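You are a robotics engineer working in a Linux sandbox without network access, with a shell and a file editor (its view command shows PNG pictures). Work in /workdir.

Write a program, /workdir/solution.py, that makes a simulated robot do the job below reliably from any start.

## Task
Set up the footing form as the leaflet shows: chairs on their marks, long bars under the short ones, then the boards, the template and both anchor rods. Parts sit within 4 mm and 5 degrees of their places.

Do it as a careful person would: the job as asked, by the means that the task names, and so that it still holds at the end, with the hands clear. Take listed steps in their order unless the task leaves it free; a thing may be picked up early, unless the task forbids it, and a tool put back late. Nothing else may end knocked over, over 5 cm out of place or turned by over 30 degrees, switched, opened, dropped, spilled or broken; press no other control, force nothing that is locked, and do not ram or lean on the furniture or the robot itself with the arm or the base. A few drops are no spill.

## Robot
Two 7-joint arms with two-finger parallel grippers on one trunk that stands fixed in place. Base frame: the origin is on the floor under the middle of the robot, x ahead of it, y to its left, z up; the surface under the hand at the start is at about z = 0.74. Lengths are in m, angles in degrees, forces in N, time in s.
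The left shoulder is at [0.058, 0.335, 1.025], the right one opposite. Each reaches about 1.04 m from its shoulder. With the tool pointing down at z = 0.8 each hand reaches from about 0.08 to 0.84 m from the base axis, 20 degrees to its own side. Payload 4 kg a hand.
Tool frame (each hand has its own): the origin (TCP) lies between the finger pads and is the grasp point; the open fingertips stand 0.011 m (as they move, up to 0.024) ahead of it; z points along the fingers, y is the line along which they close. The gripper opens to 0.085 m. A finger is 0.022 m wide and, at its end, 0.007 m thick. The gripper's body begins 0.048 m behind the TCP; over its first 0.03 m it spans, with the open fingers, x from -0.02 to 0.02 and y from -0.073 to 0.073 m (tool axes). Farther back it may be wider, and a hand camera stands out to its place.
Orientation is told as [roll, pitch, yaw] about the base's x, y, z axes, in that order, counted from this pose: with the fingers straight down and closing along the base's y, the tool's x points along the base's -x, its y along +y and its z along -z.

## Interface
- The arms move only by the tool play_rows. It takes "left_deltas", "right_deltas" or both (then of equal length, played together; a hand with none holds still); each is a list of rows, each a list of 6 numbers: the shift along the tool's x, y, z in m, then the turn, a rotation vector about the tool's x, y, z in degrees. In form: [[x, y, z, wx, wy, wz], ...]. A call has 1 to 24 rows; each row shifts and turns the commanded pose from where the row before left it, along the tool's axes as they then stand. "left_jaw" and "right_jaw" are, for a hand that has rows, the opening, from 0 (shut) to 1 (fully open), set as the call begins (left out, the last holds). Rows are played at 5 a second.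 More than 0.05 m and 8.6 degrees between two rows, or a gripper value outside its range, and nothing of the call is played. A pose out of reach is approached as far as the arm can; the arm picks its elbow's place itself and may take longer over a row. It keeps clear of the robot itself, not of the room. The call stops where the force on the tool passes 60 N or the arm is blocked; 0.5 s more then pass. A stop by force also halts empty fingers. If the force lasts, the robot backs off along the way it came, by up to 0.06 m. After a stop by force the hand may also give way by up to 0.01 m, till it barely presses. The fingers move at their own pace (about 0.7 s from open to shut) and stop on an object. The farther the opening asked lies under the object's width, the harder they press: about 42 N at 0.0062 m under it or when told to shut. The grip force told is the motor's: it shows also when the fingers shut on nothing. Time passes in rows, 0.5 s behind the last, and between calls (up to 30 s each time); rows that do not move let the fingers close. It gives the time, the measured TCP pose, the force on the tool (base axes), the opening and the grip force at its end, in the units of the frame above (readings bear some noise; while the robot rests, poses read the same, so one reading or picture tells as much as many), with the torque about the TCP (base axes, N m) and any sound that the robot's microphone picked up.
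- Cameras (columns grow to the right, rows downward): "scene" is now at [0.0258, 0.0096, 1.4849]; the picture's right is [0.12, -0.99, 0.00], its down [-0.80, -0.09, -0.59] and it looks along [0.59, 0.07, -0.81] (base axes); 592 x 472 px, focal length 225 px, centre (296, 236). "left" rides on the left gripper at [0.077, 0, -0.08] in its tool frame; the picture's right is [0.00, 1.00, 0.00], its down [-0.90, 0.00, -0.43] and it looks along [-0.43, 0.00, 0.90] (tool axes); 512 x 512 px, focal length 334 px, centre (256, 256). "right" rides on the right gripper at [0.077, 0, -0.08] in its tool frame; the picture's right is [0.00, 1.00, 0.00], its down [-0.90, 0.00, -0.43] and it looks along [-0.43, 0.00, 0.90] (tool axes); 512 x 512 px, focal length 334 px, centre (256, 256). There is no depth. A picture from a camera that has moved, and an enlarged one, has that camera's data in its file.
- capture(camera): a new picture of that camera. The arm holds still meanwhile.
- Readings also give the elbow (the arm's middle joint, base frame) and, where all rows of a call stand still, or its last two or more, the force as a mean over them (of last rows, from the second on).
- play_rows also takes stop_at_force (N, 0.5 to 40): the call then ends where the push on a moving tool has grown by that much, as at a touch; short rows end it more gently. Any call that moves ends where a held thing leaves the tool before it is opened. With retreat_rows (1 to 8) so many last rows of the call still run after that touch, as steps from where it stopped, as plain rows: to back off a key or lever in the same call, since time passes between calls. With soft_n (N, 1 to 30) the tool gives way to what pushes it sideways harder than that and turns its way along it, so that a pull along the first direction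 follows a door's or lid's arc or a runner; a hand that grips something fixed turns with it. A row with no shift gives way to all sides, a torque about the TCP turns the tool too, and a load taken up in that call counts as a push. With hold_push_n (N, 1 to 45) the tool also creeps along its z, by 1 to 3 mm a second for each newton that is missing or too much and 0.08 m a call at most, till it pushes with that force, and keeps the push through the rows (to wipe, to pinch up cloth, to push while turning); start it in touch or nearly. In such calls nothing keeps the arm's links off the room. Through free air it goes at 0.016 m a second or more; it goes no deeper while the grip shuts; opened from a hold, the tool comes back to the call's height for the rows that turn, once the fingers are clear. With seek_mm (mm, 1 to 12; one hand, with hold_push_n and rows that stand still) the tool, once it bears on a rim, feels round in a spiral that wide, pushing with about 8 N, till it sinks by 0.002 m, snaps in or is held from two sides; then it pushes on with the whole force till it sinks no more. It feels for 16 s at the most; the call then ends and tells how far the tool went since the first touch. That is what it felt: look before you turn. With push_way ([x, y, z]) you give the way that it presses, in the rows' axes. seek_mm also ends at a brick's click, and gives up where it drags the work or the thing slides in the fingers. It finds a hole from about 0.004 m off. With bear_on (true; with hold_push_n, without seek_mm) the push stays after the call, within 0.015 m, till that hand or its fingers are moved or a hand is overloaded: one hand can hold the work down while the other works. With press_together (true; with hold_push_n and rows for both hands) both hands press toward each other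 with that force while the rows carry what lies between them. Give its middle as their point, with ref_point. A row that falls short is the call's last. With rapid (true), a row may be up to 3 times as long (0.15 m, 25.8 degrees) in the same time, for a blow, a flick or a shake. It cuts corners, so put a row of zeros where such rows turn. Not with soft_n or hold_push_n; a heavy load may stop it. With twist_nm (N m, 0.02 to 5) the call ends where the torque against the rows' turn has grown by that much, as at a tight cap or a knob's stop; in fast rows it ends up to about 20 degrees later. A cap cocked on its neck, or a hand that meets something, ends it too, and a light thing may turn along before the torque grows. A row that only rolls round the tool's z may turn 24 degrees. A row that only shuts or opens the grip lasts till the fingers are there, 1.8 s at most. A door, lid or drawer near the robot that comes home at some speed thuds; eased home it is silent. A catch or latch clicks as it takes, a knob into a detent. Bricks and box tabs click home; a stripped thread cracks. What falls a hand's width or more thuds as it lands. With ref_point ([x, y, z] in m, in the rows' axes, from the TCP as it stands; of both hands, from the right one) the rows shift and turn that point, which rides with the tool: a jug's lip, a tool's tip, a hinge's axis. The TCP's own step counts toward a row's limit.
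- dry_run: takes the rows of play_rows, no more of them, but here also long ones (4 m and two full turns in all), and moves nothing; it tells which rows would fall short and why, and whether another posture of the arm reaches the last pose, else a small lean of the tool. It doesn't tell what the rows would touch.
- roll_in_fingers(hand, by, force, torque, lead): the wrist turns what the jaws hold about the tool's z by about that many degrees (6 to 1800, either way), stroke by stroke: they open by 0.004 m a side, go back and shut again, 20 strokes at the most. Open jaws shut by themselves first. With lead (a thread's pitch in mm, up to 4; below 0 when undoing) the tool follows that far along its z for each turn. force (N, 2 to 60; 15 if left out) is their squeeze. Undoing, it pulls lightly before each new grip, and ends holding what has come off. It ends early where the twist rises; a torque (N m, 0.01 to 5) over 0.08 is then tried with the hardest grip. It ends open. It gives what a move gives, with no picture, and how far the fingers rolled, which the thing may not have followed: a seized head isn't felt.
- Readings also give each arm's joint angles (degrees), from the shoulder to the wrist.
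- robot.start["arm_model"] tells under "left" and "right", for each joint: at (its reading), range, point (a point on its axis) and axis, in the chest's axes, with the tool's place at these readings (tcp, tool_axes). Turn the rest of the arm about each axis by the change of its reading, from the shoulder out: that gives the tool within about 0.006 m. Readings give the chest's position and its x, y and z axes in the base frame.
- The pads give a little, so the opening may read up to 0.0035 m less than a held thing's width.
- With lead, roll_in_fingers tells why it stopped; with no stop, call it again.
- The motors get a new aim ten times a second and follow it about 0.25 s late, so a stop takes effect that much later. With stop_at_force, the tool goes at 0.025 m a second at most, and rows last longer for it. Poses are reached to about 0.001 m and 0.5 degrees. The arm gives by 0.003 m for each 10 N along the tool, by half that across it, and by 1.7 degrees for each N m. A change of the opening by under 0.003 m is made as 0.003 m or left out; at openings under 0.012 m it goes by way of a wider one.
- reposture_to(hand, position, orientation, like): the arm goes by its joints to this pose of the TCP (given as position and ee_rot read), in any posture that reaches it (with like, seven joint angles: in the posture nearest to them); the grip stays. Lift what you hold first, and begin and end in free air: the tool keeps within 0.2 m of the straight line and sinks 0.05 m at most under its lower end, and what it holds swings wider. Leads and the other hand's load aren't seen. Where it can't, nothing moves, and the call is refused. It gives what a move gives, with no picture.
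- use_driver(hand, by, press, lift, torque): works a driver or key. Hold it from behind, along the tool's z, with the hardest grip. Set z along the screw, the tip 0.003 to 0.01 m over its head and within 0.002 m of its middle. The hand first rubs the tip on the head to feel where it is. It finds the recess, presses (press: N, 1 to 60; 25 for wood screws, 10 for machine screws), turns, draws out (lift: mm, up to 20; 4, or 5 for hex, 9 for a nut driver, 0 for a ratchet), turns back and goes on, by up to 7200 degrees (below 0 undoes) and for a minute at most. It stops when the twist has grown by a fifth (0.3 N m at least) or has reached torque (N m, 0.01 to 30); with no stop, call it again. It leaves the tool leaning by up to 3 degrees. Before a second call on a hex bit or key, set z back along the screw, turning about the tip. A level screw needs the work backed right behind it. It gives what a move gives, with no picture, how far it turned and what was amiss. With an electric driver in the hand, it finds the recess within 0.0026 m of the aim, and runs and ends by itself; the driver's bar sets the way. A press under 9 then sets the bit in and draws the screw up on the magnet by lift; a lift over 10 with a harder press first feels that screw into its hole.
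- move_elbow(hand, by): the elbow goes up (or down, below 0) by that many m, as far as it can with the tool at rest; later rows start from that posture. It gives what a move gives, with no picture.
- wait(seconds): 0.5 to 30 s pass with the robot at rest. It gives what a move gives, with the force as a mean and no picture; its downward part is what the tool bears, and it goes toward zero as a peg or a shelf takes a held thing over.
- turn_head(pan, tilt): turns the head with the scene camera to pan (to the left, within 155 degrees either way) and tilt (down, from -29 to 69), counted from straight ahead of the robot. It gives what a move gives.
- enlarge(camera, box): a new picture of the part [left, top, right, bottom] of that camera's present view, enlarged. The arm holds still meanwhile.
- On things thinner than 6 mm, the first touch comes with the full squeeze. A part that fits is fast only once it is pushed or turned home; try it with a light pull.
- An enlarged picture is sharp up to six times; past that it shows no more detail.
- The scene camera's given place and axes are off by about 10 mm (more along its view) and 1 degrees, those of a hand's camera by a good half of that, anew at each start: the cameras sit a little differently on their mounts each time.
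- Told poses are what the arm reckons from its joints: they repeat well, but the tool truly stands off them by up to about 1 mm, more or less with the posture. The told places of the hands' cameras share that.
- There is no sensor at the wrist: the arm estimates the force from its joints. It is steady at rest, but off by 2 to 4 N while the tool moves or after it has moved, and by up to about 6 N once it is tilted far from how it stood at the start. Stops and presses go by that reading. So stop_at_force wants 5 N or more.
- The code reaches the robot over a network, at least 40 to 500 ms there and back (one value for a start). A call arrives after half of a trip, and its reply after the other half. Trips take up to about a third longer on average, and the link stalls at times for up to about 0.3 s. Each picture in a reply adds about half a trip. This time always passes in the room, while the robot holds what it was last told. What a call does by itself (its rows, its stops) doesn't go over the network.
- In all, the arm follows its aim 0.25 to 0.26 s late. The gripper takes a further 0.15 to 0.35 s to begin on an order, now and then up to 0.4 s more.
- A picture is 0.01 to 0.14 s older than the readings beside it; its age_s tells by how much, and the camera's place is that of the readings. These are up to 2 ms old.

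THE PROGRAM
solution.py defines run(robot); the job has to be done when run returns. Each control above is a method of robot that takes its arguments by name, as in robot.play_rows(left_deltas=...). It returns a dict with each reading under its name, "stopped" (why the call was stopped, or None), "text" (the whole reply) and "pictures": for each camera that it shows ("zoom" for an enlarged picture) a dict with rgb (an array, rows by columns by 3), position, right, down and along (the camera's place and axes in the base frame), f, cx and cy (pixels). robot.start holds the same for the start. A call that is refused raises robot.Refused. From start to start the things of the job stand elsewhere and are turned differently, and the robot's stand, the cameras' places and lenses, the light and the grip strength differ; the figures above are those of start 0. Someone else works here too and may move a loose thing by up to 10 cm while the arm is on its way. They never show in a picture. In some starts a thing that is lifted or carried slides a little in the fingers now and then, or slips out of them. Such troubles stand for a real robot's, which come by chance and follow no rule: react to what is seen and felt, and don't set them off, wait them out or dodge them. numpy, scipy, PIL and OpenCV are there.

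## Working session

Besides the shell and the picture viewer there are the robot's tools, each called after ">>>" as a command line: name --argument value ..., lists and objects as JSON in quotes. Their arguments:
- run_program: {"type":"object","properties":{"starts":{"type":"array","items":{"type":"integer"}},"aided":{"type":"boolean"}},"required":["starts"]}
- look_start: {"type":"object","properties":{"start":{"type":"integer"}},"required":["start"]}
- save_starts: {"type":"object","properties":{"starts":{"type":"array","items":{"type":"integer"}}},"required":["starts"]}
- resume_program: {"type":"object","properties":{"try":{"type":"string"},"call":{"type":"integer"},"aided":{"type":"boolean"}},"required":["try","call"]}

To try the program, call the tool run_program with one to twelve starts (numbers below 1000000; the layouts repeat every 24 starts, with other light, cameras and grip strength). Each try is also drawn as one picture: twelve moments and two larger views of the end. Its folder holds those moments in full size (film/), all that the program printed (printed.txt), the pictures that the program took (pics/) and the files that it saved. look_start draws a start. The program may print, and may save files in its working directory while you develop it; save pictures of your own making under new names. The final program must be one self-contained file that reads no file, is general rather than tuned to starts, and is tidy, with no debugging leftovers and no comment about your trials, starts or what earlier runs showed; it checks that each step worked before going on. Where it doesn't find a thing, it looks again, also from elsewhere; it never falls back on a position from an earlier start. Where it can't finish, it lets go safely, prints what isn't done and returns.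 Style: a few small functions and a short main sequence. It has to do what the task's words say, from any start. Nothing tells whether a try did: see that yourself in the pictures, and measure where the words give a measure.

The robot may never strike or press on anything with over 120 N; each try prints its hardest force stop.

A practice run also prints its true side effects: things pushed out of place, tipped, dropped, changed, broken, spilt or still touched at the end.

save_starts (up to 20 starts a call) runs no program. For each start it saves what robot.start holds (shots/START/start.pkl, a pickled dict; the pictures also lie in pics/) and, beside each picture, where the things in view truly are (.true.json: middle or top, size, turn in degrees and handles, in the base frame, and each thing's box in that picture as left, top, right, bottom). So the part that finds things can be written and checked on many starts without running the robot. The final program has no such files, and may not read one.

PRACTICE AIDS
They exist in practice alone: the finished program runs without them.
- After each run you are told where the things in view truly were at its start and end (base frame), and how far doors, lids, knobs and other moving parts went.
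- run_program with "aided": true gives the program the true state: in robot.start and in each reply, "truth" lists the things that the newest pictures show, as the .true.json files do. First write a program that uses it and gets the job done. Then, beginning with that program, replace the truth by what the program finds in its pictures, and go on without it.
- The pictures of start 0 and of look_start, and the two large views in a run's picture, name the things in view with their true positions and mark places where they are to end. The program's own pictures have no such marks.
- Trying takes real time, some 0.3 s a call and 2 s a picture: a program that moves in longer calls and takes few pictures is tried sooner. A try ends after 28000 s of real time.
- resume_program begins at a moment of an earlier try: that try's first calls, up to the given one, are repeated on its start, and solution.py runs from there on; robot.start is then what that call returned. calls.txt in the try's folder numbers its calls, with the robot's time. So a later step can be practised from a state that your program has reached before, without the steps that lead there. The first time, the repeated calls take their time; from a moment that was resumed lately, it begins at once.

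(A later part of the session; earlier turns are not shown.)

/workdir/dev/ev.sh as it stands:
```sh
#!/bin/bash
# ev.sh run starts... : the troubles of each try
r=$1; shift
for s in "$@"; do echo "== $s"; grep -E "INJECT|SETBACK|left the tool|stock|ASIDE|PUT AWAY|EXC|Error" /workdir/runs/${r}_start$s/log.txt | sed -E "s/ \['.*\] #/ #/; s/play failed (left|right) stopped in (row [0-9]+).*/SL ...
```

>>> run_program --starts '[156,157,158,159,160,161,162,163,164,165,166,167]' --aided true

```text
start 156: the program ran to its end; ended at 3190 s after 1795 calls; force stops 0; side effects: none; picture: runs/025_start156/film.png
truly, at the start (base frame, m): casting board middle [0.621, 0.11, 0.753], turned -89.0 degrees; bar chair middle [0.457, -0.315, 0.77], turned -75.0 degrees; bar chair middle [0.484, -0.404, 0.77], turned -16.0 degrees; bar chair middle [0.696, -0.432, 0.77], turned 78.0 degrees; bar chair middle [0.701, -0.34, 0.77], turned 162.0 degrees; long rebar middle [0.579, -0.134, 0.759], turned 10.0 degrees; long rebar middle [0.593, -0.216, 0.759], turned 10.0 degrees; short rebar middle [0.87, -0.146, 0.746], turned 58.0 degrees; short rebar middle [0.6, -0.258, 0.759], turned 10.0 degrees; short form board middle [0.636, 0.336, 0.792], turned 0.0 degrees; short form board middle [0.649, 0.386, 0.792], turned 5.0 degrees; long form board middle [0.726, 0.438, 0.784], turned 0.0 degrees; long form board middle [0.646, 0.482, 0.784], turned 2.0 degrees; anchor template middle [0.777, 0.562, 0.749], turned -177.0 degrees; anchor rod middle [0.637, -0.453, 0.754], turned -51.0 degrees; anchor rod middle [0.564, -0.391, 0.753], turned 71.0 degrees
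truly, at the end (base frame, m): casting board middle [0.621, 0.11, 0.753], turned -89.0 degrees; bar chair middle [0.669, 0.185, 0.782], turned 0.0 degrees; bar chair middle [0.572, -0.188, 0.757], turned 173.0 degrees; bar chair middle [0.572, 0.036, 0.782], turned 0.0 degrees; bar chair middle [0.671, 0.036, 0.782], turned -180.0 degrees; long rebar middle [0.539, -0.38, 0.746], turned -67.0 degrees; long rebar middle [0.701, -0.503, 0.746], turned 0.0 degrees; short rebar middle [0.779, -0.379, 0.746], turned 22.0 degrees; short rebar middle [0.62, -0.539, 0.746], turned 0.0 degrees; short form board middle [0.636, 0.336, 0.792], turned 0.0 degrees; short form board middle [0.7, 0.66, 0.793], turned 0.0 degrees; long form board middle [0.726, 0.438, 0.784], turned 0.0 degrees; long form board middle [0.646, 0.482, 0.784], turned 2.0 degrees; anchor template middle [0.777, 0.562, 0.749], turned -177.0 degrees; anchor rod middle [0.502, -0.461, 0.753], turned -158.0 degrees; anchor rod middle [0.643, -0.398, 0.753], turned -176.0 degrees
Not in place: 2 x long board, 2 x short board, 1 x template, 1 x chair, 2 x long bar, 2 x short bar, 2 x rod
3 [(1.5, 'chair')]
filled 3 setbacks 16 real 3934s cpu 853s mem 462

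start 157: the program ran to its end; ended at 1444 s after 1025 calls; force stops 0; side effects: none; picture: runs/025_start157/film.png
truly, at the start (base frame, m): casting board middle [0.627, 0.042, 0.753], turned -89.0 degrees; bar chair middle [0.466, -0.36, 0.77], turned 62.0 degrees; bar chair middle [0.746, -0.352, 0.77], turned 68.0 degrees; bar chair middle [0.466, -0.426, 0.77], turned -180.0 degrees; bar chair middle [0.888, -0.316, 0.77], turned -31.0 degrees; long rebar middle [0.585, -0.182, 0.759], turned 0.0 degrees; long rebar middle [0.585, -0.266, 0.759], turned 0.0 degrees; short rebar middle [0.662, -0.467, 0.746], turned -149.0 degrees; short rebar middle [0.585, -0.308, 0.759], turned 0.0 degrees; short form board middle [0.649, 0.276, 0.792], turned -8.0 degrees; short form board middle [0.64, 0.33, 0.792], turned 0.0 degrees; long form board middle [0.675, 0.37, 0.784], turned -2.0 degrees; long form board middle [0.728, 0.432, 0.784], turned -1.0 degrees; anchor template middle [0.664, 0.575, 0.749], turned 25.0 degrees; anchor rod middle [0.532, -0.367, 0.755], turned -41.0 degrees; anchor rod middle [0.83, 0.014, 0.753], turned 175.0 degrees
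truly, at the end (base frame, m): casting board middle [0.627, 0.042, 0.753], turned -89.0 degrees; bar chair middle [0.676, 0.118, 0.782], turned 91.0 degrees; bar chair middle [0.676, -0.033, 0.782], turned 90.0 degrees; bar chair middle [0.576, 0.116, 0.782], turned -89.0 degrees; bar chair middle [0.577, -0.034, 0.782], turned 1.0 degrees; long rebar middle [0.577, 0.042, 0.788], turned 91.0 degrees; long rebar middle [0.676, 0.042, 0.788], turned 90.0 degrees; short rebar middle [0.625, 0.116, 0.801], turned -179.0 degrees; short rebar middle [0.627, -0.032, 0.801], turned 0.0 degrees; short form board middle [0.628, -0.095, 0.804], turned 1.0 degrees; short form board middle [0.625, 0.177, 0.804], turned 1.0 degrees; long form board middle [0.515, 0.04, 0.796], turned -89.0 degrees; long form board middle [0.737, 0.042, 0.796], turned -89.0 degrees; anchor template middle [0.626, 0.041, 0.85], turned -89.0 degrees; anchor rod middle [0.627, 0.005, 0.837], turned 29.0 degrees; anchor rod middle [0.626, 0.075, 0.837], turned 143.0 degrees
The form is set up.
15 [(2.2, 'rod')]
filled 15 setbacks 4 real 1685s cpu 183s mem 345

start 158: the program ran to its end; ended at 2061 s after 1348 calls; force stops 0; side effects: none; picture: runs/025_start158/film.png
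truly, at the start (base frame, m): casting board middle [0.695, -0.023, 0.753], turned 180.0 degrees; bar chair middle [0.715, -0.548, 0.77], turned 102.0 degrees; bar chair middle [0.65, -0.479, 0.77], turned -97.0 degrees; bar chair middle [0.832, -0.462, 0.77], turned 1.0 degrees; bar chair middle [0.666, -0.612, 0.77], turned 98.0 degrees; long rebar middle [0.603, -0.271, 0.759], turned 8.0 degrees; long rebar middle [0.615, -0.354, 0.759], turned 8.0 degrees; short rebar middle [0.609, -0.312, 0.759], turned 8.0 degrees; short rebar middle [0.542, -0.539, 0.746], turned -45.0 degrees; short form board middle [0.733, 0.169, 0.792], turned 1.0 degrees; short form board middle [0.713, 0.234, 0.792], turned 3.0 degrees; long form board middle [0.679, 0.28, 0.784], turned 0.0 degrees; long form board middle [0.714, 0.328, 0.784], turned -3.0 degrees; anchor template middle [0.71, 0.424, 0.749], turned 11.0 degrees; anchor rod middle [0.74, -0.4, 0.753], turned -178.0 degrees; anchor rod middle [0.888, -0.347, 0.753], turned 146.0 degrees
truly, at the end (base frame, m): casting board middle [0.695, -0.023, 0.753], turned 180.0 degrees; bar chair middle [0.768, -0.073, 0.782], turned 89.0 degrees; bar chair middle [0.618, 0.027, 0.782], turned -92.0 degrees; bar chair middle [0.77, 0.025, 0.782], turned -1.0 degrees; bar chair middle [0.62, -0.072, 0.782], turned -90.0 degrees; long rebar middle [0.695, -0.072, 0.788], turned 0.0 degrees; long rebar middle [0.697, 0.025, 0.788], turned -1.0 degrees; short rebar middle [0.769, -0.026, 0.801], turned 89.0 degrees; short rebar middle [0.618, -0.022, 0.801], turned 91.0 degrees; short form board middle [0.559, -0.023, 0.804], turned -90.0 degrees; short form board middle [0.831, -0.025, 0.804], turned 89.0 degrees; long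 form board middle [0.696, 0.087, 0.796], turned 0.0 degrees; long form board middle [0.694, -0.135, 0.796], turned 0.0 degrees; anchor template middle [0.694, -0.024, 0.85], turned 0.0 degrees; anchor rod middle [0.66, -0.023, 0.837], turned 40.0 degrees; anchor rod middle [0.73, -0.024, 0.837], turned 163.0 degrees
The form is set up.
15 [(2.7, 'short bar')]
filled 15 setbacks 9 real 2514s cpu 295s mem 339

start 159: the program ran to its end; ended at 1462 s after 848 calls; force stops 0; side effects: none; picture: runs/025_start159/film.png
truly, at the start (base frame, m): casting board middle [0.667, 0.104, 0.753], turned -86.0 degrees; bar chair middle [0.637, -0.337, 0.77], turned -27.0 degrees; bar chair middle [0.549, -0.36, 0.77], turned 87.0 degrees; bar chair middle [0.635, -0.453, 0.77], turned -146.0 degrees; bar chair middle [0.748, -0.349, 0.77], turned 79.0 degrees; long rebar middle [0.456, -0.215, 0.746], turned -88.0 degrees; long rebar middle [0.694, -0.402, 0.746], turned 93.0 degrees; short rebar middle [0.569, -0.184, 0.759], turned -3.0 degrees; short rebar middle [0.565, -0.268, 0.759], turned -3.0 degrees; short form board middle [0.646, 0.34, 0.792], turned -2.0 degrees; short form board middle [0.64, 0.38, 0.792], turned 0.0 degrees; long form board middle [0.745, 0.431, 0.784], turned 2.0 degrees; long form board middle [0.704, 0.485, 0.784], turned 4.0 degrees; anchor template middle [0.691, 0.662, 0.749], turned 37.0 degrees; anchor rod middle [0.812, -0.254, 0.753], turned 91.0 degrees; anchor rod middle [0.822, -0.2, 0.753], turned 57.0 degrees
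truly, at the end (base frame, m): casting board middle [0.667, 0.104, 0.753], turned -86.0 degrees; bar chair middle [0.685, -0.16, 0.757], turned 88.0 degrees; bar chair middle [0.549, -0.36, 0.77], turned 87.0 degrees; bar chair middle [0.713, 0.183, 0.782], turned -87.0 degrees; bar chair middle [0.723, 0.033, 0.782], turned 94.0 degrees; long rebar middle [0.456, -0.215, 0.746], turned -88.0 degrees; long rebar middle [0.694, -0.402, 0.746], turned 93.0 degrees; short rebar middle [0.569, -0.184, 0.759], turned -3.0 degrees; short rebar middle [0.565, -0.268, 0.759], turned -3.0 degrees; short form board middle [0.646, 0.34, 0.792], turned -2.0 degrees; short form board middle [0.64, 0.38, 0.792], turned 0.0 degrees; long form board middle [0.745, 0.431, 0.784], turned 2.0 degrees; long form board middle [0.704, 0.485, 0.784], turned 4.0 degrees; anchor template middle [0.691, 0.662, 0.749], turned 37.0 degrees; anchor rod middle [0.812, -0.254, 0.753], turned 91.0 degrees; anchor rod middle [0.822, -0.2, 0.753], turned 57.0 degrees
Not in place: 2 x long board, 2 x short board, 1 x template, 2 x chair, 2 x long bar, 2 x short bar, 2 x rod
2 [(1.8, 'chair')]
filled 2 setbacks 16 real 1965s cpu 363s mem 346

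start 160: the program ran to its end; ended at 1884 s after 1293 calls; force stops 0; side effects: none; picture: runs/025_start160/film.png
truly, at the start (base frame, m): casting board middle [0.636, 0.053, 0.753], turned -86.0 degrees; bar chair middle [0.764, -0.484, 0.77], turned -164.0 degrees; bar chair middle [0.911, -0.405, 0.77], turned 17.0 degrees; bar chair middle [0.551, -0.432, 0.77], turned -166.0 degrees; bar chair middle [0.63, -0.467, 0.77], turned 148.0 degrees; long rebar middle [0.567, -0.188, 0.759], turned -7.0 degrees; long rebar middle [0.557, -0.272, 0.759], turned -7.0 degrees; short rebar middle [0.675, -0.391, 0.746], turned -10.0 degrees; short rebar middle [0.552, -0.313, 0.759], turned -7.0 degrees; short form board middle [0.632, 0.289, 0.792], turned -3.0 degrees; short form board middle [0.629, 0.333, 0.792], turned -1.0 degrees; long form board middle [0.756, 0.376, 0.784], turned 2.0 degrees; long form board middle [0.64, 0.43, 0.784], turned 0.0 degrees; anchor template middle [0.678, 0.589, 0.749], turned 34.0 degrees; anchor rod middle [0.82, -0.387, 0.753], turned -116.0 degrees; bar rest middle [0.56, -0.25, 0.751], turned -97.0 degrees
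truly, at the end (base frame, m): casting board middle [0.636, 0.053, 0.753], turned -86.0 degrees; bar chair middle [0.68, 0.132, 0.782], turned -175.0 degrees; bar chair middle [0.581, 0.124, 0.782], turned -86.0 degrees; bar chair middle [0.591, -0.026, 0.782], turned -86.0 degrees; bar chair middle [0.693, -0.019, 0.782], turned -176.0 degrees; long rebar middle [0.587, 0.049, 0.788], turned 94.0 degrees; long rebar middle [0.686, 0.056, 0.788], turned -85.0 degrees; short rebar middle [0.642, -0.022, 0.801], turned 4.0 degrees; short rebar middle [0.632, 0.129, 0.801], turned 4.0 degrees; short form board middle [0.645, -0.083, 0.804], turned 4.0 degrees; short form board middle [0.626, 0.189, 0.804], turned 4.0 degrees; long form board middle [0.746, 0.061, 0.796], turned -86.0 degrees; long form board middle [0.525, 0.045, 0.796], turned -86.0 degrees; anchor template middle [0.636, 0.053, 0.85], turned -86.0 degrees; anchor rod middle [0.638, 0.019, 0.837], turned -175.0 degrees; anchor rod middle [0.633, 0.089, 0.837], turned 76.0 degrees
The form is set up.
15 [(2.0, 'chair')]
filled 15 setbacks 5 real 2221s cpu 228s mem 376

start 161: the program ran to its end; ended at 1257 s after 786 calls; force stops 0; side effects: none; picture: runs/025_start161/film.png
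truly, at the start (base frame, m): casting board middle [0.658, 0.097, 0.753], turned -91.0 degrees; bar chair middle [0.851, -0.342, 0.77], turned -17.0 degrees; bar chair middle [0.484, -0.366, 0.77], turned -95.0 degrees; bar chair middle [0.65, -0.343, 0.77], turned -13.0 degrees; bar chair middle [0.733, -0.381, 0.77], turned 134.0 degrees; long rebar middle [0.585, -0.132, 0.759], turned 0.0 degrees; long rebar middle [0.585, -0.216, 0.759], turned 0.0 degrees; short rebar middle [0.585, -0.174, 0.759], turned 0.0 degrees; short rebar middle [0.62, -0.442, 0.746], turned 6.0 degrees; short form board middle [0.683, 0.327, 0.792], turned 7.0 degrees; short form board middle [0.64, 0.38, 0.792], turned 0.0 degrees; long form board middle [0.622, 0.433, 0.784], turned 2.0 degrees; long form board middle [0.624, 0.489, 0.784], turned -1.0 degrees; anchor template middle [0.639, 0.588, 0.749], turned -7.0 degrees; anchor rod middle [0.83, -0.238, 0.753], turned -174.0 degrees; anchor rod middle [0.759, -0.279, 0.753], turned 91.0 degrees
truly, at the end (base frame, m): casting board middle [0.658, 0.097, 0.753], turned -91.0 degrees; bar chair middle [0.706, 0.021, 0.782], turned -1.0 degrees; bar chair middle [0.71, 0.17, 0.782], turned -1.0 degrees; bar chair middle [0.606, 0.024, 0.782], turned -1.0 degrees; bar chair middle [0.61, 0.174, 0.782], turned 179.0 degrees; long rebar middle [0.709, 0.095, 0.788], turned -91.0 degrees; long rebar middle [0.608, 0.098, 0.788], turned 89.0 degrees; short rebar middle [0.659, 0.172, 0.801], turned -2.0 degrees; short rebar middle [0.657, 0.023, 0.801], turned -2.0 degrees; short form board middle [0.656, -0.039, 0.804], turned -1.0 degrees; short form board middle [0.661, 0.234, 0.804], turned -1.0 degrees; long form board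 middle [0.547, 0.1, 0.796], turned -91.0 degrees; long form board middle [0.769, 0.095, 0.796], turned -91.0 degrees; anchor template middle [0.658, 0.097, 0.85], turned -91.0 degrees; anchor rod middle [0.659, 0.132, 0.837], turned -1.0 degrees; anchor rod middle [0.657, 0.063, 0.837], turned 47.0 degrees
The form is set up.
15 [(1.6, 'long bar')]
filled 15 setbacks 2 real 1519s cpu 157s mem 339

start 162: the program ran to its end; ended at 2723 s after 1703 calls; force stops 0; side effects: none; picture: runs/025_start162/film.png
truly, at the start (base frame, m): casting board middle [0.639, -0.045, 0.753], turned -95.0 degrees; bar chair middle [0.731, -0.509, 0.77], turned -36.0 degrees; bar chair middle [0.54, -0.53, 0.77], turned -166.0 degrees; bar chair middle [0.934, -0.369, 0.77], turned 147.0 degrees; bar chair middle [0.834, -0.352, 0.77], turned -84.0 degrees; long rebar middle [0.591, -0.287, 0.759], turned 1.0 degrees; long rebar middle [0.593, -0.371, 0.759], turned 1.0 degrees; short rebar middle [0.592, -0.329, 0.759], turned 1.0 degrees; short rebar middle [0.471, -0.518, 0.746], turned 91.0 degrees; short form board middle [0.627, 0.187, 0.792], turned -2.0 degrees; short form board middle [0.619, 0.24, 0.792], turned 1.0 degrees; long form board middle [0.668, 0.294, 0.784], turned 0.0 degrees; long form board middle [0.64, 0.33, 0.784], turned 0.0 degrees; anchor template middle [0.679, 0.44, 0.749], turned 172.0 degrees; anchor rod middle [0.641, -0.532, 0.753], turned 98.0 degrees; anchor rod middle [0.696, -0.583, 0.753], turned -123.0 degrees
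truly, at the end (base frame, m): casting board middle [0.639, -0.045, 0.753], turned -95.0 degrees; bar chair middle [0.683, -0.124, 0.782], turned -5.0 degrees; bar chair middle [0.597, 0.034, 0.782], turned 175.0 degrees; bar chair middle [0.583, -0.116, 0.782], turned 175.0 degrees; bar chair middle [0.697, 0.024, 0.782], turned 85.0 degrees; long rebar middle [0.591, -0.041, 0.788], turned 85.0 degrees; long rebar middle [0.691, -0.05, 0.788], turned 85.0 degrees; short rebar middle [0.646, 0.029, 0.801], turned -5.0 degrees; short rebar middle [0.634, -0.121, 0.801], turned 175.0 degrees; short form board middle [0.627, -0.181, 0.804], turned -5.0 degrees; short form board middle [0.651, 0.091, 0.804], turned -5.0 degrees; long form board middle [0.529, -0.036, 0.797], turned -95.0 degrees; long form board middle [0.749, -0.054, 0.797], turned -95.0 degrees; anchor template middle [0.639, -0.045, 0.85], turned 85.0 degrees; anchor rod middle [0.637, -0.08, 0.837], turned -135.0 degrees; anchor rod middle [0.642, -0.01, 0.837], turned 65.0 degrees
The form is set up.
15 [(2.5, 'chair')]
filled 15 setbacks 12 real 3244s cpu 438s mem 374

start 163: the program ran to its end; ended at 1287 s after 853 calls; force stops 0; side effects: none; picture: runs/025_start163/film.png
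truly, at the start (base frame, m): casting board middle [0.646, 0.096, 0.753], turned -91.0 degrees; bar chair middle [0.501, -0.446, 0.77], turned -141.0 degrees; bar chair middle [0.698, -0.452, 0.77], turned -172.0 degrees; bar chair middle [0.765, -0.321, 0.77], turned -117.0 degrees; bar chair middle [0.919, -0.298, 0.77], turned 152.0 degrees; long rebar middle [0.571, -0.158, 0.759], turned 5.0 degrees; long rebar middle [0.578, -0.242, 0.759], turned 5.0 degrees; short rebar middle [0.575, -0.2, 0.759], turned 5.0 degrees; short rebar middle [0.582, -0.284, 0.759], turned 5.0 degrees; short form board middle [0.644, 0.332, 0.792], turned 1.0 degrees; short form board middle [0.659, 0.373, 0.792], turned 0.0 degrees; long form board middle [0.659, 0.429, 0.784], turned -4.0 degrees; long form board middle [0.64, 0.48, 0.784], turned 0.0 degrees; anchor template middle [0.756, 0.591, 0.749], turned 156.0 degrees; anchor rod middle [0.857, -0.15, 0.753], turned -76.0 degrees; anchor rod middle [0.629, -0.436, 0.753], turned -127.0 degrees
truly, at the end (base frame, m): casting board middle [0.646, 0.096, 0.753], turned -91.0 degrees; bar chair middle [0.598, 0.173, 0.782], turned 179.0 degrees; bar chair middle [0.697, 0.169, 0.782], turned 179.0 degrees; bar chair middle [0.693, 0.02, 0.782], turned -91.0 degrees; bar chair middle [0.594, 0.022, 0.782], turned 178.0 degrees; long rebar middle [0.596, 0.098, 0.788], turned 89.0 degrees; long rebar middle [0.695, 0.095, 0.788], turned 88.0 degrees; short rebar middle [0.647, 0.171, 0.801], turned -2.0 degrees; short rebar middle [0.644, 0.021, 0.801], turned -1.0 degrees; short form board middle [0.649, 0.232, 0.804], turned -1.0 degrees; short form board middle [0.643, -0.04, 0.804], turned -1.0 degrees; long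 form board middle [0.757, 0.093, 0.796], turned -91.0 degrees; long form board middle [0.535, 0.099, 0.796], turned -91.0 degrees; anchor template middle [0.647, 0.096, 0.85], turned 89.0 degrees; anchor rod middle [0.647, 0.061, 0.837], turned -122.0 degrees; anchor rod middle [0.648, 0.132, 0.837], turned -2.0 degrees
The form is set up.
15 [(1.9, 'rod')]
filled 15 setbacks 3 real 1668s cpu 223s mem 369

start 164: the program ran to its end; ended at 1533 s after 935 calls; force stops 0; side effects: none; picture: runs/025_start164/film.png
truly, at the start (base frame, m): casting board middle [0.654, -0.011, 0.753], turned 5.0 degrees; bar chair middle [0.603, -0.508, 0.77], turned -141.0 degrees; bar chair middle [0.793, -0.553, 0.77], turned -104.0 degrees; bar chair middle [0.584, -0.44, 0.77], turned -11.0 degrees; bar chair middle [0.513, -0.47, 0.77], turned -164.0 degrees; long rebar middle [0.575, -0.241, 0.759], turned 7.0 degrees; long rebar middle [0.586, -0.325, 0.759], turned 7.0 degrees; short rebar middle [0.862, -0.427, 0.746], turned 120.0 degrees; short rebar middle [0.591, -0.366, 0.759], turned 7.0 degrees; short form board middle [0.665, 0.201, 0.792], turned -1.0 degrees; short form board middle [0.614, 0.286, 0.792], turned 3.0 degrees; long form board middle [0.661, 0.342, 0.784], turned 1.0 degrees; long form board middle [0.629, 0.38, 0.784], turned 0.0 degrees; anchor template middle [0.636, 0.503, 0.749], turned 154.0 degrees; anchor rod middle [0.911, -0.227, 0.753], turned 40.0 degrees; anchor rod middle [0.667, -0.496, 0.753], turned -147.0 degrees
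truly, at the end (base frame, m): casting board middle [0.654, -0.011, 0.753], turned 5.0 degrees; bar chair middle [0.584, -0.067, 0.782], turned -85.0 degrees; bar chair middle [0.725, 0.046, 0.782], turned -85.0 degrees; bar chair middle [0.733, -0.055, 0.782], turned 5.0 degrees; bar chair middle [0.577, 0.032, 0.782], turned -175.0 degrees; long rebar middle [0.652, 0.039, 0.788], turned 5.0 degrees; long rebar middle [0.66, -0.061, 0.788], turned 5.0 degrees; short rebar middle [0.58, -0.019, 0.801], turned -85.0 degrees; short rebar middle [0.73, -0.005, 0.801], turned 95.0 degrees; short form board middle [0.789, 0.001, 0.804], turned -85.0 degrees; short form board middle [0.517, -0.023, 0.804], turned 95.0 degrees; long form board middle [0.662, -0.121, 0.796], turned 5.0 degrees; long form board middle [0.643, 0.1, 0.796], turned 5.0 degrees; anchor template middle [0.654, -0.01, 0.85], turned -175.0 degrees; anchor rod middle [0.69, -0.007, 0.837], turned 168.0 degrees; anchor rod middle [0.62, -0.013, 0.837], turned 139.0 degrees
The form is set up.
15 [(2.2, 'long bar')]
filled 15 setbacks 4 real 1802s cpu 211s mem 379

start 165: the program ran to its end; ended at 3779 s after 2173 calls; force stops 0; side effects: none; picture: runs/025_start165/film.png
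truly, at the start (base frame, m): casting board middle [0.628, 0.049, 0.753], turned -92.0 degrees; bar chair middle [0.53, -0.437, 0.77], turned 88.0 degrees; bar chair middle [0.557, -0.378, 0.77], turned -84.0 degrees; bar chair middle [0.729, -0.372, 0.77], turned -108.0 degrees; bar chair middle [0.915, -0.277, 0.77], turned 30.0 degrees; long rebar middle [0.57, -0.187, 0.759], turned 0.0 degrees; long rebar middle [0.768, -0.427, 0.746], turned -3.0 degrees; short rebar middle [0.57, -0.229, 0.759], turned 0.0 degrees; short rebar middle [0.57, -0.313, 0.759], turned 0.0 degrees; short form board middle [0.631, 0.291, 0.792], turned 2.0 degrees; short form board middle [0.63, 0.342, 0.792], turned 3.0 degrees; long form board middle [0.651, 0.388, 0.784], turned 1.0 degrees; long form board middle [0.64, 0.43, 0.784], turned 0.0 degrees; anchor template middle [0.683, 0.521, 0.749], turned 176.0 degrees; anchor rod middle [0.586, -0.454, 0.753], turned 27.0 degrees; anchor rod middle [0.813, -0.223, 0.753], turned 175.0 degrees
truly, at the end (base frame, m): casting board middle [0.628, 0.049, 0.753], turned -92.0 degrees; bar chair middle [0.581, 0.125, 0.782], turned 88.0 degrees; bar chair middle [0.675, -0.027, 0.782], turned -2.0 degrees; bar chair middle [0.681, 0.122, 0.782], turned -2.0 degrees; bar chair middle [0.576, -0.027, 0.782], turned -2.0 degrees; long rebar middle [0.678, 0.048, 0.788], turned 88.0 degrees; long rebar middle [0.579, 0.051, 0.788], turned 88.0 degrees; short rebar middle [0.626, -0.027, 0.801], turned -1.0 degrees; short rebar middle [0.632, 0.123, 0.801], turned -2.0 degrees; short form board middle [0.632, 0.185, 0.804], turned -2.0 degrees; short form board middle [0.625, -0.088, 0.804], turned -2.0 degrees; long form board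 middle [0.517, 0.052, 0.796], turned -91.0 degrees; long form board middle [0.739, 0.045, 0.796], turned -91.0 degrees; anchor template middle [0.628, 0.048, 0.85], turned 89.0 degrees; anchor rod middle [0.626, 0.014, 0.837], turned 59.0 degrees; anchor rod middle [0.629, 0.083, 0.837], turned 143.0 degrees
The form is set up.
15 [(2.4, 'short bar')]
filled 15 setbacks 12 real 4356s cpu 879s mem 464

start 166: the program ran to its end; ended at 2261 s after 1322 calls; force stops 0; side effects: none; picture: runs/025_start166/film.png
truly, at the start (base frame, m): casting board middle [0.648, 0.046, 0.753], turned 0.0 degrees; bar chair middle [0.593, -0.458, 0.77], turned -70.0 degrees; bar chair middle [0.801, -0.215, 0.77], turned 73.0 degrees; bar chair middle [0.513, -0.431, 0.77], turned -50.0 degrees; long rebar middle [0.58, -0.173, 0.759], turned -3.0 degrees; long rebar middle [0.576, -0.257, 0.759], turned -3.0 degrees; short rebar middle [0.438, -0.168, 0.746], turned 89.0 degrees; short rebar middle [0.574, -0.299, 0.759], turned -3.0 degrees; short form board middle [0.606, 0.272, 0.792], turned -3.0 degrees; short form board middle [0.652, 0.326, 0.792], turned 1.0 degrees; long form board middle [0.651, 0.376, 0.784], turned -2.0 degrees; long form board middle [0.643, 0.434, 0.784], turned -5.0 degrees; anchor template middle [0.625, 0.595, 0.749], turned -171.0 degrees; anchor rod middle [0.703, -0.433, 0.753], turned -2.0 degrees; anchor rod middle [0.778, -0.286, 0.753], turned 5.0 degrees; bar rest middle [0.577, -0.236, 0.751], turned -93.0 degrees
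truly, at the end (base frame, m): casting board middle [0.648, 0.046, 0.753], turned 0.0 degrees; bar chair middle [0.724, 0.094, 0.782], turned -90.0 degrees; bar chair middle [0.723, -0.005, 0.782], turned 90.0 degrees; bar chair middle [0.573, -0.004, 0.782], turned 0.0 degrees; bar chair middle [0.573, 0.096, 0.782], turned -90.0 degrees; long rebar middle [0.649, 0.096, 0.788], turned -1.0 degrees; long rebar middle [0.649, -0.005, 0.788], turned 0.0 degrees; short rebar middle [0.724, 0.045, 0.801], turned 89.0 degrees; short rebar middle [0.573, 0.046, 0.801], turned 90.0 degrees; short form board middle [0.788, 0.312, 0.76], turned -149.0 degrees; short form board middle [0.784, 0.045, 0.804], turned -90.0 degrees; long form board middle [0.651, 0.422, 0.761], turned -6.0 degrees; long form board middle [0.647, 0.493, 0.749], turned -5.0 degrees; anchor template middle [0.625, 0.595, 0.749], turned -171.0 degrees; anchor rod middle [0.703, -0.433, 0.753], turned -2.0 degrees; anchor rod middle [0.621, -0.461, 0.753], turned -21.0 degrees
Not in place: 2 x long board, 1 x short board, 1 x template, 2 x rod
9 [(2.3, 'chair')]
filled 9 setbacks 16 real 3021s cpu 673s mem 372

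start 167: the program ran to its end; ended at 2524 s after 1570 calls; force stops 0; side effects: form board1 was dropped, not set down; form rod1 was dropped, not set down; form board4 was dropped, not set down; picture: runs/025_start167/film.png
truly, at the start (base frame, m): casting board middle [0.626, 0.061, 0.753], turned -88.0 degrees; bar chair middle [0.909, -0.322, 0.77], turned 27.0 degrees; bar chair middle [0.581, -0.419, 0.77], turned 19.0 degrees; bar chair middle [0.755, -0.352, 0.77], turned -165.0 degrees; bar chair middle [0.777, -0.45, 0.77], turned 4.0 degrees; long rebar middle [0.594, -0.188, 0.759], turned 3.0 degrees; long rebar middle [0.598, -0.272, 0.759], turned 3.0 degrees; short rebar middle [0.596, -0.23, 0.759], turned 3.0 degrees; short rebar middle [0.6, -0.314, 0.759], turned 3.0 degrees; short form board middle [0.587, 0.283, 0.792], turned -1.0 degrees; short form board middle [0.695, 0.336, 0.792], turned -1.0 degrees; long form board middle [0.623, 0.392, 0.784], turned -1.0 degrees; long form board middle [0.64, 0.43, 0.784], turned 0.0 degrees; anchor template middle [0.698, 0.517, 0.749], turned -174.0 degrees; anchor rod middle [0.816, -0.246, 0.753], turned 177.0 degrees; anchor rod middle [0.821, -0.153, 0.753], turned 69.0 degrees
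truly, at the end (base frame, m): casting board middle [0.626, 0.061, 0.753], turned -88.0 degrees; bar chair middle [0.573, 0.135, 0.782], turned 2.0 degrees; bar chair middle [0.578, -0.015, 0.782], turned 2.0 degrees; bar chair middle [0.673, 0.139, 0.782], turned -178.0 degrees; bar chair middle [0.678, -0.011, 0.782], turned 2.0 degrees; long rebar middle [0.576, 0.06, 0.788], turned 92.0 degrees; long rebar middle [0.676, 0.064, 0.788], turned 92.0 degrees; short rebar middle [0.629, -0.014, 0.801], turned 2.0 degrees; short rebar middle [0.624, 0.138, 0.801], turned 2.0 degrees; short form board middle [0.621, 0.197, 0.804], turned -178.0 degrees; short form board middle [0.632, -0.076, 0.804], turned 2.0 degrees; long form board middle [0.515, 0.056, 0.796], turned -88.0 degrees; long form board middle [0.737, 0.065, 0.796], turned -88.0 degrees; anchor template middle [0.627, 0.061, 0.85], turned 92.0 degrees; anchor rod middle [0.629, 0.026, 0.837], turned -102.0 degrees; anchor rod middle [0.626, 0.096, 0.837], turned 152.0 degrees
The form is set up.
15 [(2.1, 'short bar')]
filled 15 setbacks 8 real 3144s cpu 476s mem 397
```

```bash
cd /workdir; W=175 N=34 dev/ev.sh 025 167 159 156
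```

```text
== 167
[c79] stock 15 4 placed 0 []
[c349] ASIDE rod
[c370] INJECT rod [ 0.759 -0.285 0.872] open 0.0036
[c431] stock 15 4 placed 8 [] | NEW rod [-0. -0.5 -4.6] dy12.9 s0.91/532 at [ 0.766 -0.239 0.788] up [ 0.12 -0.01 0.99]
[c431] ASIDE rod
[c431] ASIDE rod
[c446] ! the fingers met something on the way to the rod #43
[c490] stock 14 4 placed 8 ['rod']
[c490] ASIDE rod
[c502] ! the fingers met something on the way to the rod #46
[c550] stock 14 4 placed 8 ['rod']
[c550] ASIDE rod
[c657] INJECT long board [0.737 0.066 0.919] open 0.0104
[c725] stock 15 4 placed 10 [] | NEW long board [-0.1 0.6 -1.9] dy-0.2 s0.71/1106 at [0.826 0.121 0.747] up [-0. 1. -0.] | NEW rod [ 0.4 0.3 -3.6] dy9.9 s0.89/532 at [ 0.765 -
[c725] ASIDE long board
[c747] ASIDE long board
[c895] INJECT rod [ 0.67 -0.222 0.97 ] open 0.0053
[c982] stock 15 4 placed 12 [] | NEW long bar [ -2.5 27.8 -29.7] dy0.1 s0.80/316 at [0.574 0.088 0.758] up [-0. -0. 1.] | NEW rod [-0. -0.3 -0.4] dy-37.3 s0.83/526 at [ 0.659 
[c982] ASIDE template
[c986] ! the long bar is not where it should be #84
[c1049] stock 15 4 placed 12 []
[c1049] ASIDE template
[c1071] ASIDE long board
[c1077] ! the long bar is not where it should be #87
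[c1122] stock 15 4 placed 11 []
[c1122] ASIDE long board
[c1144] ASIDE long board
[c1171] ASIDE short board
[c1195] INJECT short board [0.709 0.321 0.914] open 0.0115
[c1283] stock 15 4 placed 9 [] | NEW short board [ 0.6 1.2 -0.7] dy2.4 s0.96/1137 at [0.669 0.34 0.761] up [0.05 0.99 0.1 ] | NEW long bar [0.4 0.9 0. ] dy0.0 s0.84/391 at [0.
[c1283] ASIDE rod
[c1307] ASIDE rod
[c1333] ASIDE short board
== 159
[c77] stock 15 4 placed 0 []
[c162] INJECT chair [ 0.625 -0.015 0.88 ] open 0.0233
[c225] stock 15 4 placed 2 [] | NEW chair [ 0.3 0.9 -1. ] dy1.5 s0.78/870 at [ 0.685 -0.159 0.756] up [ 1. -0.02 -0.09]
[c225] ASIDE chair
[c225] ! there is no way to move the chair #14
[c268] stock 15 4 placed 2 []
[c268] ASIDE chair
[c268] ! there is no way to move the chair #15
[c310] stock 15 4 placed 2 []
[c310] ASIDE chair
[c310] ! there is no way to move the chair #16
[c354] stock 15 4 placed 2 []
[c354] ASIDE chair
[c354] ! there is no way to move the chair #17
[c399] stock 15 4 placed 2 []
[c399] ASIDE chair
[c399] ! there is no way to move the chair #18
[c446] stock 15 4 placed 2 []
[c446] ASIDE chair
[c446] ! there is no way to move the chair #19
[c493] stock 15 4 placed 2 []
[c493] ASIDE chair
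[c493] ! there is no way to move the chair #20
[c538] stock 15 4 placed 2 []
[c538] ASIDE chair
[c538] ! there is no way to move the chair #21
[c582] stock 15 4 placed 2 []
[c582] ASIDE chair
[c582] ! there is no way to move the chair #22
[c625] stock 15 4 placed 2 []
[c625] ASIDE chair
[c625] ! there is no way to move the chair #23
[c669] stock 15 4 placed 2 []
[c669] ! the chair does not come to sit #24
== 156
[c79] stock 15 4 placed 0 []
[c186] ASIDE chair
[c186] ASIDE rod
[c368] ASIDE rod
[c385] SLIP right row 19
[c444] stock 15 4 placed 8 [] | NEW rod [0.4 0. 0.1] dy-2.1 s0.86/553 at [ 0.643 -0.398 0.753] up [0.13 0. 0.99]
[c465] INJECT short board [ 0.623 -0.026 0.841] open 0.0105
[c515] stock 13 4 placed 7 ['short board', 'chair']
[c515] ! no chair is to be seen #49
[c596] stock 14 4 placed 7 ['chair'] | NEW short board [ 0.1 -9.3 -14.7] dy0.5 s0.78/1214 at [ 0.617 -0.008 0.786] up [ 0. 0.53 -0.84]
[c596] ASIDE short board
[c610] ! the fingers did not close on the short board #52
[c719] stock 12 4 placed 3 ['chair', 'short bar'] | NEW short board [-0. -0.9 -2. ] dy-0.0 s0.91/1307 at [0.617 0.003 0.8 ] up [-0. -0.48 0.88] | NEW long bar [ 0.2 -0.2 -0.5]
[c719] ASIDE short board
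[c731] ! the fingers met something on the way to the short board #55
[c802] stock 13 4 placed 3 ['chair', 'short bar'] | NEW chair [0.7 0. 0. ] dy1.2 s0.73/300 at [0.67 0.193 0.782] up [-0. 0. 1.]
[c802] ASIDE short board
[c813] ! the fingers met something on the way to the short board #58
[c885] stock 14 4 placed 4 ['short bar'] | NEW chair [ 0.1 0.1 -0. ] dy0.7 s0.64/383 at [0.672 0.043 0.782] up [0. 0. 1.]
[c885] ASIDE short board
[c898] ! the fingers met something on the way to the short board #61
[c972] stock 13 4 placed 4 ['chair', 'short bar']
[c972] ASIDE short board
[c994] ASIDE long bar
[c994] ASIDE short bar
[c1019] ASIDE long bar
[c1042] ASIDE long bar
[c1046] ! the long bar is not where it should be #71
[c1143] stock 13 4 placed 0 ['chair'] | NEW chair [ 1.3 0. -0. ] dy0.7 s0.75/384 at [0.68 0.038 0.782] up [ 0. -0. 1.] | NEW long bar [ 0.3 -0.6 -0.2] dy0.4 s0.91/464 at [0.57
[c1143] ASIDE chair
[c1167] ! the chair does not come to sit #75
[c1237] stock 15 4 placed 0 [] | NEW chair [ 0.6 -0.6 0. ] dy-0.5 s0.83/293 at [0.552 0.023 0.782] up [-0. 0. 1.] | NEW chair [-0.6 -0.2 -0. ] dy1.1 s0.68/308 at [0.596 0.166 
[c1237] ASIDE long bar
[c1237] ASIDE short bar
```

```bash
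cd /workdir; ls; ls runs | tail -30; wc -l src/*.py; cat dev/build.sh; cat dev/ev.sh
```

```text
dev
pics
runs
shots
sol_024.py
solution.py
src
src_v1
src_v2
src_v3
src_v4
src_v5
src_v6
src_v7
src_v8
start0
stock
023_start126
023_start127
023_start128
023_start129
023_start130
023_start131
024_start132
024_start133
024_start134
024_start135
024_start136
024_start137
024_start138
024_start139
024_start140
024_start141
024_start142
024_start143
025_start156
025_start157
025_start158
025_start159
025_start160
025_start161
025_start162
025_start163
025_start164
025_start165
025_start166
025_start167
   443 src/a_geo.py
   181 src/b_view.py
   176 src/c_arm.py
   448 src/d_find.py
   244 src/e_cell.py
   228 src/f_plan.py
   515 src/g_work.py
  2235 total
#!/bin/sh
cd /workdir && cat src/*.py "$@" > solution.py && python3 -m pyflakes solution.py 2>/dev/null; python3 -c "import ast;ast.parse(open('/workdir/solution.py').read())"
#!/bin/bash
# ev.sh run starts... : the troubles of each try
r=$1; shift
for s in "$@"; do echo "== $s"; grep -E "INJECT|SETBACK|left the tool|stock|ASIDE|PUT AWAY|EXC|Error" /workdir/runs/${r}_start$s/log.txt | sed -E "s/ \['.*\] #/ #/; s/play failed (left|right) stopped in (row [0-9]+).*/SLIP \1 \2/; s/^\[[0-9]+s /[/; s/SETBACK in [a-z_]+ /! /; s/  +/ /g" | grep -v "did not get there\|did not come up" | cut -c1-${W:-200} | head -${N:-40}; done
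```

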